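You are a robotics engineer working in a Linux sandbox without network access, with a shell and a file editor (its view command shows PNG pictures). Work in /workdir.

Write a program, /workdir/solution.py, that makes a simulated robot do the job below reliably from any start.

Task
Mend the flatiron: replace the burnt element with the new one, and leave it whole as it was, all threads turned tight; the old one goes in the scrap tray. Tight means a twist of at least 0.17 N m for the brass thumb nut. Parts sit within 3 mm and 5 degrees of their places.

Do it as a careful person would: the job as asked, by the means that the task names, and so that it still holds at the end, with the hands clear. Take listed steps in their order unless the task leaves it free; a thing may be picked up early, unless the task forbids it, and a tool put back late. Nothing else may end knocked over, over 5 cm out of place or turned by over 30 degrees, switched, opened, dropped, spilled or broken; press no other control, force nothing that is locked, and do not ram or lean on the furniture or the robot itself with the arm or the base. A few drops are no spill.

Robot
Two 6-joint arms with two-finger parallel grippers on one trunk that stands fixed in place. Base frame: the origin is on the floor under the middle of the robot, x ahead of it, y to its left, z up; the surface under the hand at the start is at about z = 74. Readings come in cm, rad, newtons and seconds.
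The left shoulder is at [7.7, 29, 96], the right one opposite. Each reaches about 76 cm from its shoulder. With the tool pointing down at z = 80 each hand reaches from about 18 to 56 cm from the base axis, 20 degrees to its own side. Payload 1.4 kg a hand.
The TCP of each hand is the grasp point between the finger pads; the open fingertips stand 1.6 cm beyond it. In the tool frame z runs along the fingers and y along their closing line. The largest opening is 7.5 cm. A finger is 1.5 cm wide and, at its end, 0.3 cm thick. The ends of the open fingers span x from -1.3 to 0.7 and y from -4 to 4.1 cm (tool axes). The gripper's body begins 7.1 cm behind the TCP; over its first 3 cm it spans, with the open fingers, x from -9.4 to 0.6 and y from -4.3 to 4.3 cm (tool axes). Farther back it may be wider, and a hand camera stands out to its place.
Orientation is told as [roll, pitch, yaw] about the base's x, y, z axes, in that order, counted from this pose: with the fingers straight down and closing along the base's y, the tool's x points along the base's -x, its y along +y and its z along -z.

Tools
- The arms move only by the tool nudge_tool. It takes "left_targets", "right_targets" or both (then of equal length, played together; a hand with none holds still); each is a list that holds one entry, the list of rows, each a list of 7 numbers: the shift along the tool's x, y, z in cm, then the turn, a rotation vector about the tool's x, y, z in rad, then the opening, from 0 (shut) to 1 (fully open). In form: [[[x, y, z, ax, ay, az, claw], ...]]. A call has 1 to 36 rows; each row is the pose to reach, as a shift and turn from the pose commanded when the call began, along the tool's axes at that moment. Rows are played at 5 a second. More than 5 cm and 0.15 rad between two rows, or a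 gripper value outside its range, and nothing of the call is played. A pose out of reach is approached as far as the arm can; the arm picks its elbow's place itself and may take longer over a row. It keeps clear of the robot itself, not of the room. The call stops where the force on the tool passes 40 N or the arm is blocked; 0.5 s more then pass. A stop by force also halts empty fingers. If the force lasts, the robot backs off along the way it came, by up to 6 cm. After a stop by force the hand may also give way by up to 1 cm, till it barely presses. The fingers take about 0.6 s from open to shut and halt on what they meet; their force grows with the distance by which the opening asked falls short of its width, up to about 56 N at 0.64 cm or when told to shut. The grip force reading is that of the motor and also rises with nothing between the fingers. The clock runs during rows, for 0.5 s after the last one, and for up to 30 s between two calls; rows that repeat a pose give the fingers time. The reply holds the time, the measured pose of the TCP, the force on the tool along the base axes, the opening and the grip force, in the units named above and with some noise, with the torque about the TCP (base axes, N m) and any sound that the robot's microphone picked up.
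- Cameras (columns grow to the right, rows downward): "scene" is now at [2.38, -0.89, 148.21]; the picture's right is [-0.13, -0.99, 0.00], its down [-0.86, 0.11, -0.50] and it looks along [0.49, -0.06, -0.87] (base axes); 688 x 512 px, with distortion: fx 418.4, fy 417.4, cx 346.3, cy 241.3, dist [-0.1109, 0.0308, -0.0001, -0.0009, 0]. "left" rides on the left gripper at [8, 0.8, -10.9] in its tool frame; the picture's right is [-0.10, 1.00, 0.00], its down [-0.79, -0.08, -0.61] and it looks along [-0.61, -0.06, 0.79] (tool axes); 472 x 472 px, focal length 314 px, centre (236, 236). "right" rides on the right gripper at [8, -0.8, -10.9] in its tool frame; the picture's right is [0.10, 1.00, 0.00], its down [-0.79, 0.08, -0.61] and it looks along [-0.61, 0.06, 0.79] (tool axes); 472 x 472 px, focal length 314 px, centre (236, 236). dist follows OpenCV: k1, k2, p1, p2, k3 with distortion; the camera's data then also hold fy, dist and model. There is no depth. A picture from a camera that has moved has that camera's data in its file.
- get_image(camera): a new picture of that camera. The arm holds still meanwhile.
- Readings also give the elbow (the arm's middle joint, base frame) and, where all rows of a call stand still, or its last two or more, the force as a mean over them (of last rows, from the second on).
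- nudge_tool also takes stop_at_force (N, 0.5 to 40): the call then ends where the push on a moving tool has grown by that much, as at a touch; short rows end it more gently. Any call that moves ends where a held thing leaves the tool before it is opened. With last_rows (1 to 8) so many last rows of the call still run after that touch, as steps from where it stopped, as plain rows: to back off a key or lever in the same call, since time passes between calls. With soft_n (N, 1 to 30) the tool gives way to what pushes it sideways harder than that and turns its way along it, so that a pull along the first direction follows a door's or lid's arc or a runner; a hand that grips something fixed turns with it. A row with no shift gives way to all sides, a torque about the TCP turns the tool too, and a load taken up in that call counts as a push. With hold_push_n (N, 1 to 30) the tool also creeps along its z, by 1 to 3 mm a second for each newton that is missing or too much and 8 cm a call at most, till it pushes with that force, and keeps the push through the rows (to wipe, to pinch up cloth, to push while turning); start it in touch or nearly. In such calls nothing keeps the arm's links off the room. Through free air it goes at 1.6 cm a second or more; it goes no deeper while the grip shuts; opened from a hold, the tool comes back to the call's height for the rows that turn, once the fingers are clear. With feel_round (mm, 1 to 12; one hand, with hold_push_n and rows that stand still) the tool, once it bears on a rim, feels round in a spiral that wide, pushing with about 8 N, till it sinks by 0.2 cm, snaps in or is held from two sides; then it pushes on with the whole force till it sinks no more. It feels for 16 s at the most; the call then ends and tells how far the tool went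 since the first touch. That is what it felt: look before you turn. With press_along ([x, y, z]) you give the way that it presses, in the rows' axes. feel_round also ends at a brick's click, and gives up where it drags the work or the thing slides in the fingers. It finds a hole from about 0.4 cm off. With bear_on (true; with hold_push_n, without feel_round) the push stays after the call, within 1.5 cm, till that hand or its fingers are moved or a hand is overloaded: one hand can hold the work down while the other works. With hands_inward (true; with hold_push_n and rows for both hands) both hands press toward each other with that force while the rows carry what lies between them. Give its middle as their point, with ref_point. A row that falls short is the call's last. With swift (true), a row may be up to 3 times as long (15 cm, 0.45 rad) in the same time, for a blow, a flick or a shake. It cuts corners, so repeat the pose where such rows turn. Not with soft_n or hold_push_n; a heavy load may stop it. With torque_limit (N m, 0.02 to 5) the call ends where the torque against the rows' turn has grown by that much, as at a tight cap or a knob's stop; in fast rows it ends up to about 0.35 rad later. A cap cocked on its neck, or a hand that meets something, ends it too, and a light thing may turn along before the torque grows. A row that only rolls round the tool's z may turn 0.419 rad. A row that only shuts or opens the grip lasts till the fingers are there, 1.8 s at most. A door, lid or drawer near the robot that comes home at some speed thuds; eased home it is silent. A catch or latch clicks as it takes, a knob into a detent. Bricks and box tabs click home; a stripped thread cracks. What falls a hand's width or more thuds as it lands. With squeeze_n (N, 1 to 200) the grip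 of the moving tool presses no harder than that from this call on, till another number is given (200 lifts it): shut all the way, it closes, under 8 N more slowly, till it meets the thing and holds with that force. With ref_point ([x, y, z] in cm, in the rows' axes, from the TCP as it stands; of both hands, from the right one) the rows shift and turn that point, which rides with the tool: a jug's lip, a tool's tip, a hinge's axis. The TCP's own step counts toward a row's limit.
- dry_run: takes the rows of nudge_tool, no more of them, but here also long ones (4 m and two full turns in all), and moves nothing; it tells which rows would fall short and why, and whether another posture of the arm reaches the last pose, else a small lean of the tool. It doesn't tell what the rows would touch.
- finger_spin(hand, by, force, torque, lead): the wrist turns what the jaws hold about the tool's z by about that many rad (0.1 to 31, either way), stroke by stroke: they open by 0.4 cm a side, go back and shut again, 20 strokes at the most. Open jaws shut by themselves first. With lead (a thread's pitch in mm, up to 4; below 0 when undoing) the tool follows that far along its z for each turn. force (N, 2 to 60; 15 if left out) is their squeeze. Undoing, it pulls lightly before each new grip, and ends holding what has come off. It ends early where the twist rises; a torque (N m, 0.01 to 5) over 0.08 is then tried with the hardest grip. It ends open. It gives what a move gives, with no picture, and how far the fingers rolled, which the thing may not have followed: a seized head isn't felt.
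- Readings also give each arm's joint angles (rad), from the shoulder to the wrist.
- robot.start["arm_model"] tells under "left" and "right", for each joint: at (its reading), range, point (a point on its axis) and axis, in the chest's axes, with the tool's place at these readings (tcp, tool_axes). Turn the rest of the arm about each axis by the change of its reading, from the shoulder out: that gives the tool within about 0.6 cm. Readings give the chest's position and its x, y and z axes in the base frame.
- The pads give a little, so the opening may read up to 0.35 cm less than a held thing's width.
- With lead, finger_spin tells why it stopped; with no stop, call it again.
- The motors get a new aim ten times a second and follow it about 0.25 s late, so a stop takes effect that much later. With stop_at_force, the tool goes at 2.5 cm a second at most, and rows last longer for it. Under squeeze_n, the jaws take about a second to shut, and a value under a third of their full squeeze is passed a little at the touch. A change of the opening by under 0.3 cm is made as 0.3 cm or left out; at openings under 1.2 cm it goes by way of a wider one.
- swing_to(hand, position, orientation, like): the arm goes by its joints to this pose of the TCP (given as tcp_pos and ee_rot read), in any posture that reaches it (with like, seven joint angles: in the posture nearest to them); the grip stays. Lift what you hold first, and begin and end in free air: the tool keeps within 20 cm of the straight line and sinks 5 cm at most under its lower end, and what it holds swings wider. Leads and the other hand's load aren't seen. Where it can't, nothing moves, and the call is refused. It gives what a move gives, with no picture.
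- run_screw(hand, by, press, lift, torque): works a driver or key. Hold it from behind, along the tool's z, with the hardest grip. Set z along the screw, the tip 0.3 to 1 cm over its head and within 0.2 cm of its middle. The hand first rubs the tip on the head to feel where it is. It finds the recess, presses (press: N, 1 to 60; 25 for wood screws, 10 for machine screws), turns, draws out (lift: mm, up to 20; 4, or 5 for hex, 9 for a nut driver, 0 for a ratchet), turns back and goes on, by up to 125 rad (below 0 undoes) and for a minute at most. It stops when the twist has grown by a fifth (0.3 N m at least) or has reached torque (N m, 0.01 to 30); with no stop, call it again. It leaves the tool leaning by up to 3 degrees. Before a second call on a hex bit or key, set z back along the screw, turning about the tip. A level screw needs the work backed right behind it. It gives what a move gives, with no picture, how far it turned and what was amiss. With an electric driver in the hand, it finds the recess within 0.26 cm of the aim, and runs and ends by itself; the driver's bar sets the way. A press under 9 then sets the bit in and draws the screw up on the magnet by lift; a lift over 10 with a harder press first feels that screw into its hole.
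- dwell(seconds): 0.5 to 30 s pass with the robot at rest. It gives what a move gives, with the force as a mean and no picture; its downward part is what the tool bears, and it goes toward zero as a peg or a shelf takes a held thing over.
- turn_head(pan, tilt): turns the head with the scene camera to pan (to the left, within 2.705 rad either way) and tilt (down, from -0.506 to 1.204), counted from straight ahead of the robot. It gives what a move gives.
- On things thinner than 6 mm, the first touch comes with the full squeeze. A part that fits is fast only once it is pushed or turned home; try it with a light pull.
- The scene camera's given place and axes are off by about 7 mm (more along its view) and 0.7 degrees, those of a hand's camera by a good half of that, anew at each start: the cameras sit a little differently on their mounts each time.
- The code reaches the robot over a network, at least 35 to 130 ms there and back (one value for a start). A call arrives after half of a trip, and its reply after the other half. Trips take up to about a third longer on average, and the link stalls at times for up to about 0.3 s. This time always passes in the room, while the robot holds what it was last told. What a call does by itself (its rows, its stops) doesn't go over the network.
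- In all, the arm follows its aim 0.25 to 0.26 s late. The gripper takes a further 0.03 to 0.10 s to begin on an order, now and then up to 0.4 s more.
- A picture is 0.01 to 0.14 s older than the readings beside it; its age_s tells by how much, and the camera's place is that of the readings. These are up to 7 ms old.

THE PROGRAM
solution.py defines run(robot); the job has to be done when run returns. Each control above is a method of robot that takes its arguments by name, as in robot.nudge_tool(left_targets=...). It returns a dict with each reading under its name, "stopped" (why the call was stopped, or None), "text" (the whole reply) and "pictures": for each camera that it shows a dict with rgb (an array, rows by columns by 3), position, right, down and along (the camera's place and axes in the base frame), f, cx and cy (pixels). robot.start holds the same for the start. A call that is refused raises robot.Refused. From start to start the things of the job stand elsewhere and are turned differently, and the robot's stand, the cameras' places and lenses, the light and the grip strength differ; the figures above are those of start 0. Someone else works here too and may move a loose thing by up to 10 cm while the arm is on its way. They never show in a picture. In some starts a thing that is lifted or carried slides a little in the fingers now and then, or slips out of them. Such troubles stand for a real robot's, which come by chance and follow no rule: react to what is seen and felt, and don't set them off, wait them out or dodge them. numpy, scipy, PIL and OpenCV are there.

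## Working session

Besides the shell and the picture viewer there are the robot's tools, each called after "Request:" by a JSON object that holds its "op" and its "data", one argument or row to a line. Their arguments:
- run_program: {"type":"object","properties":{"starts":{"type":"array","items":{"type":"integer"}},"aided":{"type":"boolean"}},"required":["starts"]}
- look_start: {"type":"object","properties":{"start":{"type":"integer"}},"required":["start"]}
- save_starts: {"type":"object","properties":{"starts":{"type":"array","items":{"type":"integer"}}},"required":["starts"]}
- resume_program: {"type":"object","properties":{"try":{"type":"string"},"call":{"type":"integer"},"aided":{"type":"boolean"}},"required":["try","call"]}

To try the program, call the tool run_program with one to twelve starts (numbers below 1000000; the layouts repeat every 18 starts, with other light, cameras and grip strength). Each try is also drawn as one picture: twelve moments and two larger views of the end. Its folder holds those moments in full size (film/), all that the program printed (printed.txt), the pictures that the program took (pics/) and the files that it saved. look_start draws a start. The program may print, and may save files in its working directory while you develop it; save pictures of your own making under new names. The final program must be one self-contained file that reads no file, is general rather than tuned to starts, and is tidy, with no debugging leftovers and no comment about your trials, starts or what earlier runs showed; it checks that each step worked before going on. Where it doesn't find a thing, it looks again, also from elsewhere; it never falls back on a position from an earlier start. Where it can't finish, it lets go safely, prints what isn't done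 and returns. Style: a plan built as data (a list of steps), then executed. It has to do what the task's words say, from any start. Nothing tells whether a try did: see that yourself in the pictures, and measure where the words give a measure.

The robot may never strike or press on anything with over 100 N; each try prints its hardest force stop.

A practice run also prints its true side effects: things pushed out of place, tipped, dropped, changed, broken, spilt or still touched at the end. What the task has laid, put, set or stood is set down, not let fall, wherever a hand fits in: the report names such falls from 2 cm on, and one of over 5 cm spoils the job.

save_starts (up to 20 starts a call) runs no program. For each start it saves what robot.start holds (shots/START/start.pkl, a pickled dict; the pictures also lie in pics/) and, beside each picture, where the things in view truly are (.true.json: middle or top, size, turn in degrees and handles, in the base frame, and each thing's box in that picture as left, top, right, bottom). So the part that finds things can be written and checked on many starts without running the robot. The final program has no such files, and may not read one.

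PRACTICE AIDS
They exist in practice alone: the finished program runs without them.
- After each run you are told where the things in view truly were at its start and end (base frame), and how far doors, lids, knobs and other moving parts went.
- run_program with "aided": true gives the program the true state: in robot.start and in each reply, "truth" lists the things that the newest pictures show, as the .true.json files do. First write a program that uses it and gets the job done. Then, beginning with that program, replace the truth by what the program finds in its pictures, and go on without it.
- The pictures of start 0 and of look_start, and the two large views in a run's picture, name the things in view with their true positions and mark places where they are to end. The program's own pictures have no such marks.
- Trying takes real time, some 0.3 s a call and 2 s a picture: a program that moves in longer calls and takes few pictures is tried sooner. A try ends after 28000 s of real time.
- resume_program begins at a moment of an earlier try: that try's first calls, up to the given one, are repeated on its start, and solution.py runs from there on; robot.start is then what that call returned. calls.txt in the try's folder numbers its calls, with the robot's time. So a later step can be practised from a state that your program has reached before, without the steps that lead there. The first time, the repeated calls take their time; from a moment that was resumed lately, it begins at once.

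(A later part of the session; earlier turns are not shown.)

```bash
cd /workdir; ls dev/src; wc -l dev/src/*
```

```text
00_head.py
10_geometry.py
20_shapes.py
25_parts.py
30_vision.py
40_arm.py
45_calibration.py
50_bench.py
60_looking.py
70_handling.py
80_plan.py
   18 dev/src/00_head.py
   87 dev/src/10_geometry.py
  108 dev/src/20_shapes.py
  115 dev/src/25_parts.py
  158 dev/src/30_vision.py
  210 dev/src/40_arm.py
   79 dev/src/45_calibration.py
  265 dev/src/50_bench.py
  271 dev/src/60_looking.py
  343 dev/src/70_handling.py
  219 dev/src/80_plan.py
 1873 total
```

```bash
cd /workdir; cat dev/src/60_looking.py
```

```text
# ----------------------------------------------------------------------------------- looking

LYING, STANDING, UNSURE = ([1, 1, z, tilt, tilt, 0.1] for z, tilt in ((0.02, 0.001), (0.05, 0.002), (0.7, 0.02)))


def sightings(bench, arm, target, margin=2.5):
    """Random tool poses in free air from which a hand's camera sees a point."""
    count, draw = 4000, bench.random.uniform
    heading = np.arctan2(*(target - arm.base[:3, 3])[1::-1])
    tools = (flat(yaw=heading + draw(-1.7, 1.7, count))
             @ pose(turn=draw([-0.5, -0.7, 0], [0.5, 0.2, 0], (count, 3))) @ downward(0, 0, 0))
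    sights = apply(arm.mount, draw([-0.3, -0.6, 1], [0.3, -0.1, 1], (count, 3)) * draw(17, 48, (count, 1)))
    tools[:, :3, 3] = target - np.einsum("nab,nb->na", tools[:, :3, :3], sights)
    tools = tools[(arm.leeway(tools) > 1) & (tools[:, 2, 3] < 108)]
    hull = arm.hull(tools)
    tools = tools[np.minimum(clearance(hull, bench.obstacles()), hull[..., 2].min(-1) - FLOOR) > margin]
    if not len(tools):
        raise Trouble(f"the {arm.name} camera has no view")
    return tools


def landmarks(shape):
    edges = contour(shape, vec(0, 0, 40))[0]
    return edges[::1 + len(edges) // 60]


def views(bench, arm, name, count, radius):
    """Pictures from different sides that show the most of a thing and of a rim round it, but no other nut."""
    edges = apply(bench.places[name], landmarks(bench.shape(name)))
    middle = edges.mean(0)
    points = edges + radius * unit((edges - middle) * [1, 1, 0])
    tools = sightings(bench, arm, middle)
    eyes = point(tools @ arm.mount)
    frame = arm.develop(bench.robot.start["pictures"][arm.name])
    merit = (frame.shows(apply(frame.tool @ inverse(tools), points)).mean(1)
             - 0.5 * hidden(bench.obstacles(name), eyes, middle)
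             - 0.012 * np.linalg.norm(eyes - middle, axis=1) + 0.5 * unit(eyes - middle)[:, 2])
    pictures = []
    for _ in range(count):
        best = np.argmax(merit - 0.08 * np.abs(arm.joints(tools) - arm.joints(arm.aim)).max(1))
        merit += 0.025 * np.minimum(np.linalg.norm((eyes - eyes[best])[:, :2], axis=1), 12)
        travel(bench, arm, tools[best])
        pictures.append(arm.snapshot())
    for picture, nut in itertools.product(pictures, NUTS):
        if nut in bench.places and nut != name:
            picture.blank(apply(bench.places[nut], np.vstack([prism.corners() for prism in NUT])))
    return pictures


def overview(bench):
    """A picture of the head's camera with the hands out of the way."""
    withdraw(bench)
    picture = Picture(bench.robot.get_image(camera="scene")["pictures"]["scene"])
    picture.eye = bench.levelling @ picture.given @ bench.scene_error
    return picture


def look_alike(bench, name, place):
    """Whether what is seen at a place is another part, or a drawing in the leaflet."""
    others = [bench.places[other] for other in (*SEATS, "soleplate") if other in bench.places and other != name]
    drawn = name in SEATS and point(inverse(bench.places["board"]) @ place)[1] > 17
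    return drawn or any(apart(place, other) < 2 for other in others)


def recognise(bench, name, pictures, radius, turn, spread=STANDING, guess=None):
    """Seek a loose thing round its last place, and note where it is; tells whether it was found."""
    shape, guess = bench.shape(name), bench.places[name] if guess is None else guess
    if name in ROUND:
        turn, spread = 0, [*LYING[:5], 1e-4]
    lean, trials = inverse(level(guess, guess[2, 3])) @ guess, []
    clearest = max(pictures, key=lambda picture: picture.shows(apply(guess, landmarks(shape))).mean())
    candidates = search(shape, guess, clearest, radius, turn)
    for score, T in [*candidates, (candidates[-1][0], guess @ inverse(lean))]:
        T, share, in_view = fit(shape, T @ lean, [clearest], spread)
        merit = (score / max(in_view, 0.4) + share * min(in_view / 0.25, 1)) / 2
        trials.append((0 if radius > 5 and look_alike(bench, name, T) else merit, T))
    merit, T = max(trials, key=lambda trial: trial[0])
    T, share, _ = fit(shape, T, pictures, spread)
    found = min(merit, share) > (0.35 if name == "board" else 0.5)
    if found:
        bench.places[name] = T
    return found


def brass_middle(picture, guess):
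    """Where a nut is on the board: the middle of the patch whose colour is more vivid than that round it."""
    spot = point(search(NUT, guess, picture, 4, 0)[0][1])
    rgb, _, free = plan_view(picture, spot + [0, 0, 1.1], 30, 0.1)
    vivid = np.ptp(rgb, axis=-1) / (rgb.max(-1) + 8)
    rows, columns = np.nonzero(free * vivid > np.median(vivid) + 0.17)
    if len(rows) < 100:
        return spot
    return spot + 0.1 * vec(*np.percentile([columns, rows], [2, 98], axis=1).mean(0) - 30, 0)


def recognise_nut(bench, name, pictures):
    """Seek a loose nut however it lies: each picture votes for a lie, and together they tell the place."""
    guess = level(bench.places[name] @ flat(z=1.05), FLOOR)
    spots, trials = [brass_middle(picture, guess) for picture in pictures], []
    for lie, count in zip(NUT_LIES, (1, 24, 24, 1)):
        for yaw in yaw_of(guess) + np.arange(count) * 2 * np.pi / count:
            fits = [fit(NUT, flat(*spot, yaw) @ lie, [picture], np.repeat([0.3, 0.01], 3), (16, 12, 8, 6, 4, 3, 2))
                    for spot, picture in zip(spots, pictures)]
            trials.append((np.mean([share for _, share, _ in fits]), np.array([T for T, *_ in fits]), lie, yaw))
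    share, poses, lie, yaw = max(trials, key=lambda trial: trial[0])
    spot = flat(*np.median(point(poses @ inverse(lie)), axis=0), yaw)
    found = share > 0.65 and apart(spot @ lie, poses).max() < 1
    if found:
        bench.places[name] = fit(NUT, spot @ lie, pictures, np.repeat([0.3, 1e-4], 3), (8, 6, 4))[0]
    return found


def glance(bench, arm, name):
    """Look for an upright, loose thing from where the hand is."""
    return upright(bench.places[name]) and recognise(bench, name, [arm.snapshot()], 1.5, 0.12)


def locate(bench, arm, name):
    """Find a loose thing from close by; if it is gone, seek it with the head's camera and from afar."""
    def from_near():
        if name in NUTS:
            return recognise_nut(bench, name, views(bench, arm, name, 3, 2.5))
        return recognise(bench, name, views(bench, arm, name, 2, 1.5), 4, 0.2, UNSURE)

    def from_head():
        return recognise(bench, name, [overview(bench)], 42, np.pi, LYING, lying @ flat(*point(inverse(lying) @ board)))

    def from_afar():
        bench.places[name] = lying
        return any(recognise(bench, name, [picture], 14, np.pi) for picture in views(bench, arm, name, 3, 12))

    board, last, lying = bench.places["board"], bench.places[name], level(bench.places[name], FLOOR)
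    if not (from_near() or from_head() and from_near() or from_afar() and from_near()):
        bench.places[name] = last
        raise Trouble(f"the {name} is not to be seen")


def check_grasp(bench, arm):
    """See how the held thing lies in the fingers."""
    if abs(arm.gap - arm.hold.width) > 0.5:
        raise Trouble(f"the {arm.held} has slipped")
    shape, picture = bench.shape(arm.held), arm.photograph()
    if arm.held in SMALL:
        spread, reaches, turns = [0.3, 0.3, 0.03, 0.007, 0.007, 1e-4], (12, 8, 6, 4, 3, 2, 2), [0]
    else:
        spread, reaches, turns = [0.3, 0.3, 0.1, 0.007, 0.007, 0.03], (8, 6, 4, 3, 2, 2), [0, -0.06, 0.06]
    trials = []
    for x, z, turn in itertools.product((0, -0.4, 0.4), (0, 0.4, 0.8), turns):
        guess = arm.pose @ pose((x, 0, z + 1), (0, turn, 0)) @ pose((0, 0, -1)) @ arm.grasp
        T, share, _ = fit(shape, guess, [picture], spread, reaches)
        edge_on = arm.held not in ROUND and point(inverse(T) @ picture.eye)[2] < 1.5
        trials.append((0 if edge_on else share - 0.1 * bool(trials), T))
        if trials[-1][0] > 0.78:
            break
    share, T = max(trials, key=lambda trial: trial[0])
    if share > 0.4:
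        arm.grasp = inverse(arm.pose) @ T
    return picture


def sits(bench, name, pictures):
    """Whether pictures show a part in its seat."""
    place, seat = bench.places["soleplate"], bench.on_root(name)
    spread = [0.3, 0.3, 0.3] + [1e-4 if name in SMALL else 0.02] * 3
    T, share, _ = fit(bench.shape("soleplate", name), place, pictures, spread)
    off = step_between(place @ seat, T @ seat)
    return share > 0.55 and np.linalg.norm(off[:3]) < 0.4 and np.linalg.norm(off[3:]) < 0.08


def element_clings(arm, picture):
    """Whether the terminal block of the burnt element shows at the heel of the held plate."""
    block = [prism.moved(UNDER_PLATE) for prism in SHAPES["burnt element"][1:4]]
    return fit(block, picture.tool @ arm.grasp, [picture], [0.2, 0.2, 0.1, 0.01, 0.01, 0.02])[1] > 0.5


def shade_share(name, place, pictures):
    """How much of a part's top at this place has the part's shade in the pictures."""
    top = SHAPES[name][0]
    return np.mean([shade_map(picture.sample(picture.project(apply(place, top.face()))), top.shade,
                              picture.brightness()) for picture in pictures])


def find_lost(bench, arm, name):
    """A part that is lost over the studs may be in or on its seat; else it lies on the board."""
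    lying = bench.pose_of(name)
    if bench.on_iron(name, lying, 3):
        pictures = views(bench, arm, "soleplate", 2, 1.5)
        bench.attach(name, height=np.clip((bench.seats[name] - SEATS[name])[2, 3], 0, THREAD))
        if (recognise(bench, "soleplate", pictures, 4, 0.2) and sits(bench, name, pictures)
                and shade_share(name, bench.pose_of(name), pictures) > 0.4):
            return
        bench.detach(name)
        if name == "knob" and shade_share(name, raised(bench.pose_of(name), 0.4), pictures) > 0.6:
            return
        bench.places[name] = lying
    locate(bench, arm, name)


# ------------------------------------------------------------------------------------ survey

def seek(bench, name, picture, guess, radius, turn):
    """Find a thing in an overview; if that fails, move the head and the hands for the next one."""
    if not recognise(bench, name, [picture], radius, turn, LYING, guess):
        pan, tilt = bench.robot.start["head pan, tilt"] + bench.random.uniform(-0.15, 0.15, 2)
        bench.robot.turn_head(pan=float(pan), tilt=float(tilt))
        for arm in bench.arms:
            arm.rest[2, 3] = REST_HEIGHT + bench.random.uniform(0, 4)
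            arm.swing([arm.rest])
        raise Trouble(f"the {name} is not to be seen")
    return level(bench.places[name], FLOOR)


def find_things(bench):
    """Find the board roughly, then what lies on it, then the edges of the board that bears all that."""
    picture, ahead = overview(bench), flat(42, -10, FLOOR, -np.pi / 2)
    board = seek(bench, "board", picture, ahead, 30, np.pi / 2)
    things = [seek(bench, name, picture, raised(ahead, height), 48, turn) for name, height, turn
              in (("soleplate", 0, np.pi), ("tray", 0, np.pi / 2), ("new element", STICK_HEIGHT, np.pi))]
    bench.places["sticks"] = things[-1]
    picture.blank(SHOULDER_PLATE)
    first, _, last = np.sort(point(inverse(board) @ things)[:, 0])
    slack = max(32 - (last - first) / 2, 4)
    bench.places["board"] = seek(bench, "board", picture, board @ flat((first + last) / 2), slack, 0.1)


def clear_view(bench):
    for arm in bench.arms:
        arm.reset_aim()
        arm.swing([arm.rest])


def tour(bench, arm, count=12):
    """Pictures of the leaflet and the iron from postures that differ as much as they can."""
    tools = sightings(bench, arm, point(bench.places["board"], 0, 12, 2), 7)
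    tools = tools[arm.hull(tools)[..., 2].min(1) > FLOOR + STUD_TOP + 4.5]
    joints, chosen, pictures, slips = arm.joints(tools), [0], [], []
    while len(chosen) < count:
        chosen.append(np.linalg.norm((joints[:, None] - joints[chosen]) / joints.std(0), axis=2).min(1).argmax())
    while chosen:
        chosen.sort(key=lambda k: -np.abs(joints[k] - arm.joints(arm.aim)).max())
        arm.swing([tools[chosen.pop()]])
        pictures.append(arm.snapshot())
        slips.append(step_between(np.eye(4), inverse(arm.reading) @ pictures[-1].given @ inverse(arm.given_mount)))
    arm.swing([arm.rest])
    usual = pose(*np.median(slips, axis=0).reshape(2, 3))
    arm.given_mount = usual @ arm.given_mount
    for picture in pictures:
        picture.tool = picture.tool @ inverse(usual)
    return pictures


def calibrate_arms(bench):
    scene, pictures = overview(bench), {arm: tour(bench, arm) for arm in bench.arms}
    for arm in bench.arms:
        arm.mount = mount_from_fingers(arm, pictures[arm])
    bench.scene_error = calibrate(scene, pictures)


def measure_things(bench):
    """The iron stands level on the board, so it tells how the calibrated frame has to be set straight."""
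    locate(bench, bench.right, "soleplate")
    bench.home = level(bench.places["soleplate"], FLOOR)
    shift = bench.home @ inverse(bench.places["soleplate"])
    bench.levelling = shift @ bench.levelling
    for arm in bench.arms:
        arm.shift(shift)
    find_things(bench)
    bench.places["soleplate"] = bench.home
    locate(bench, bench.right, "new element")
```

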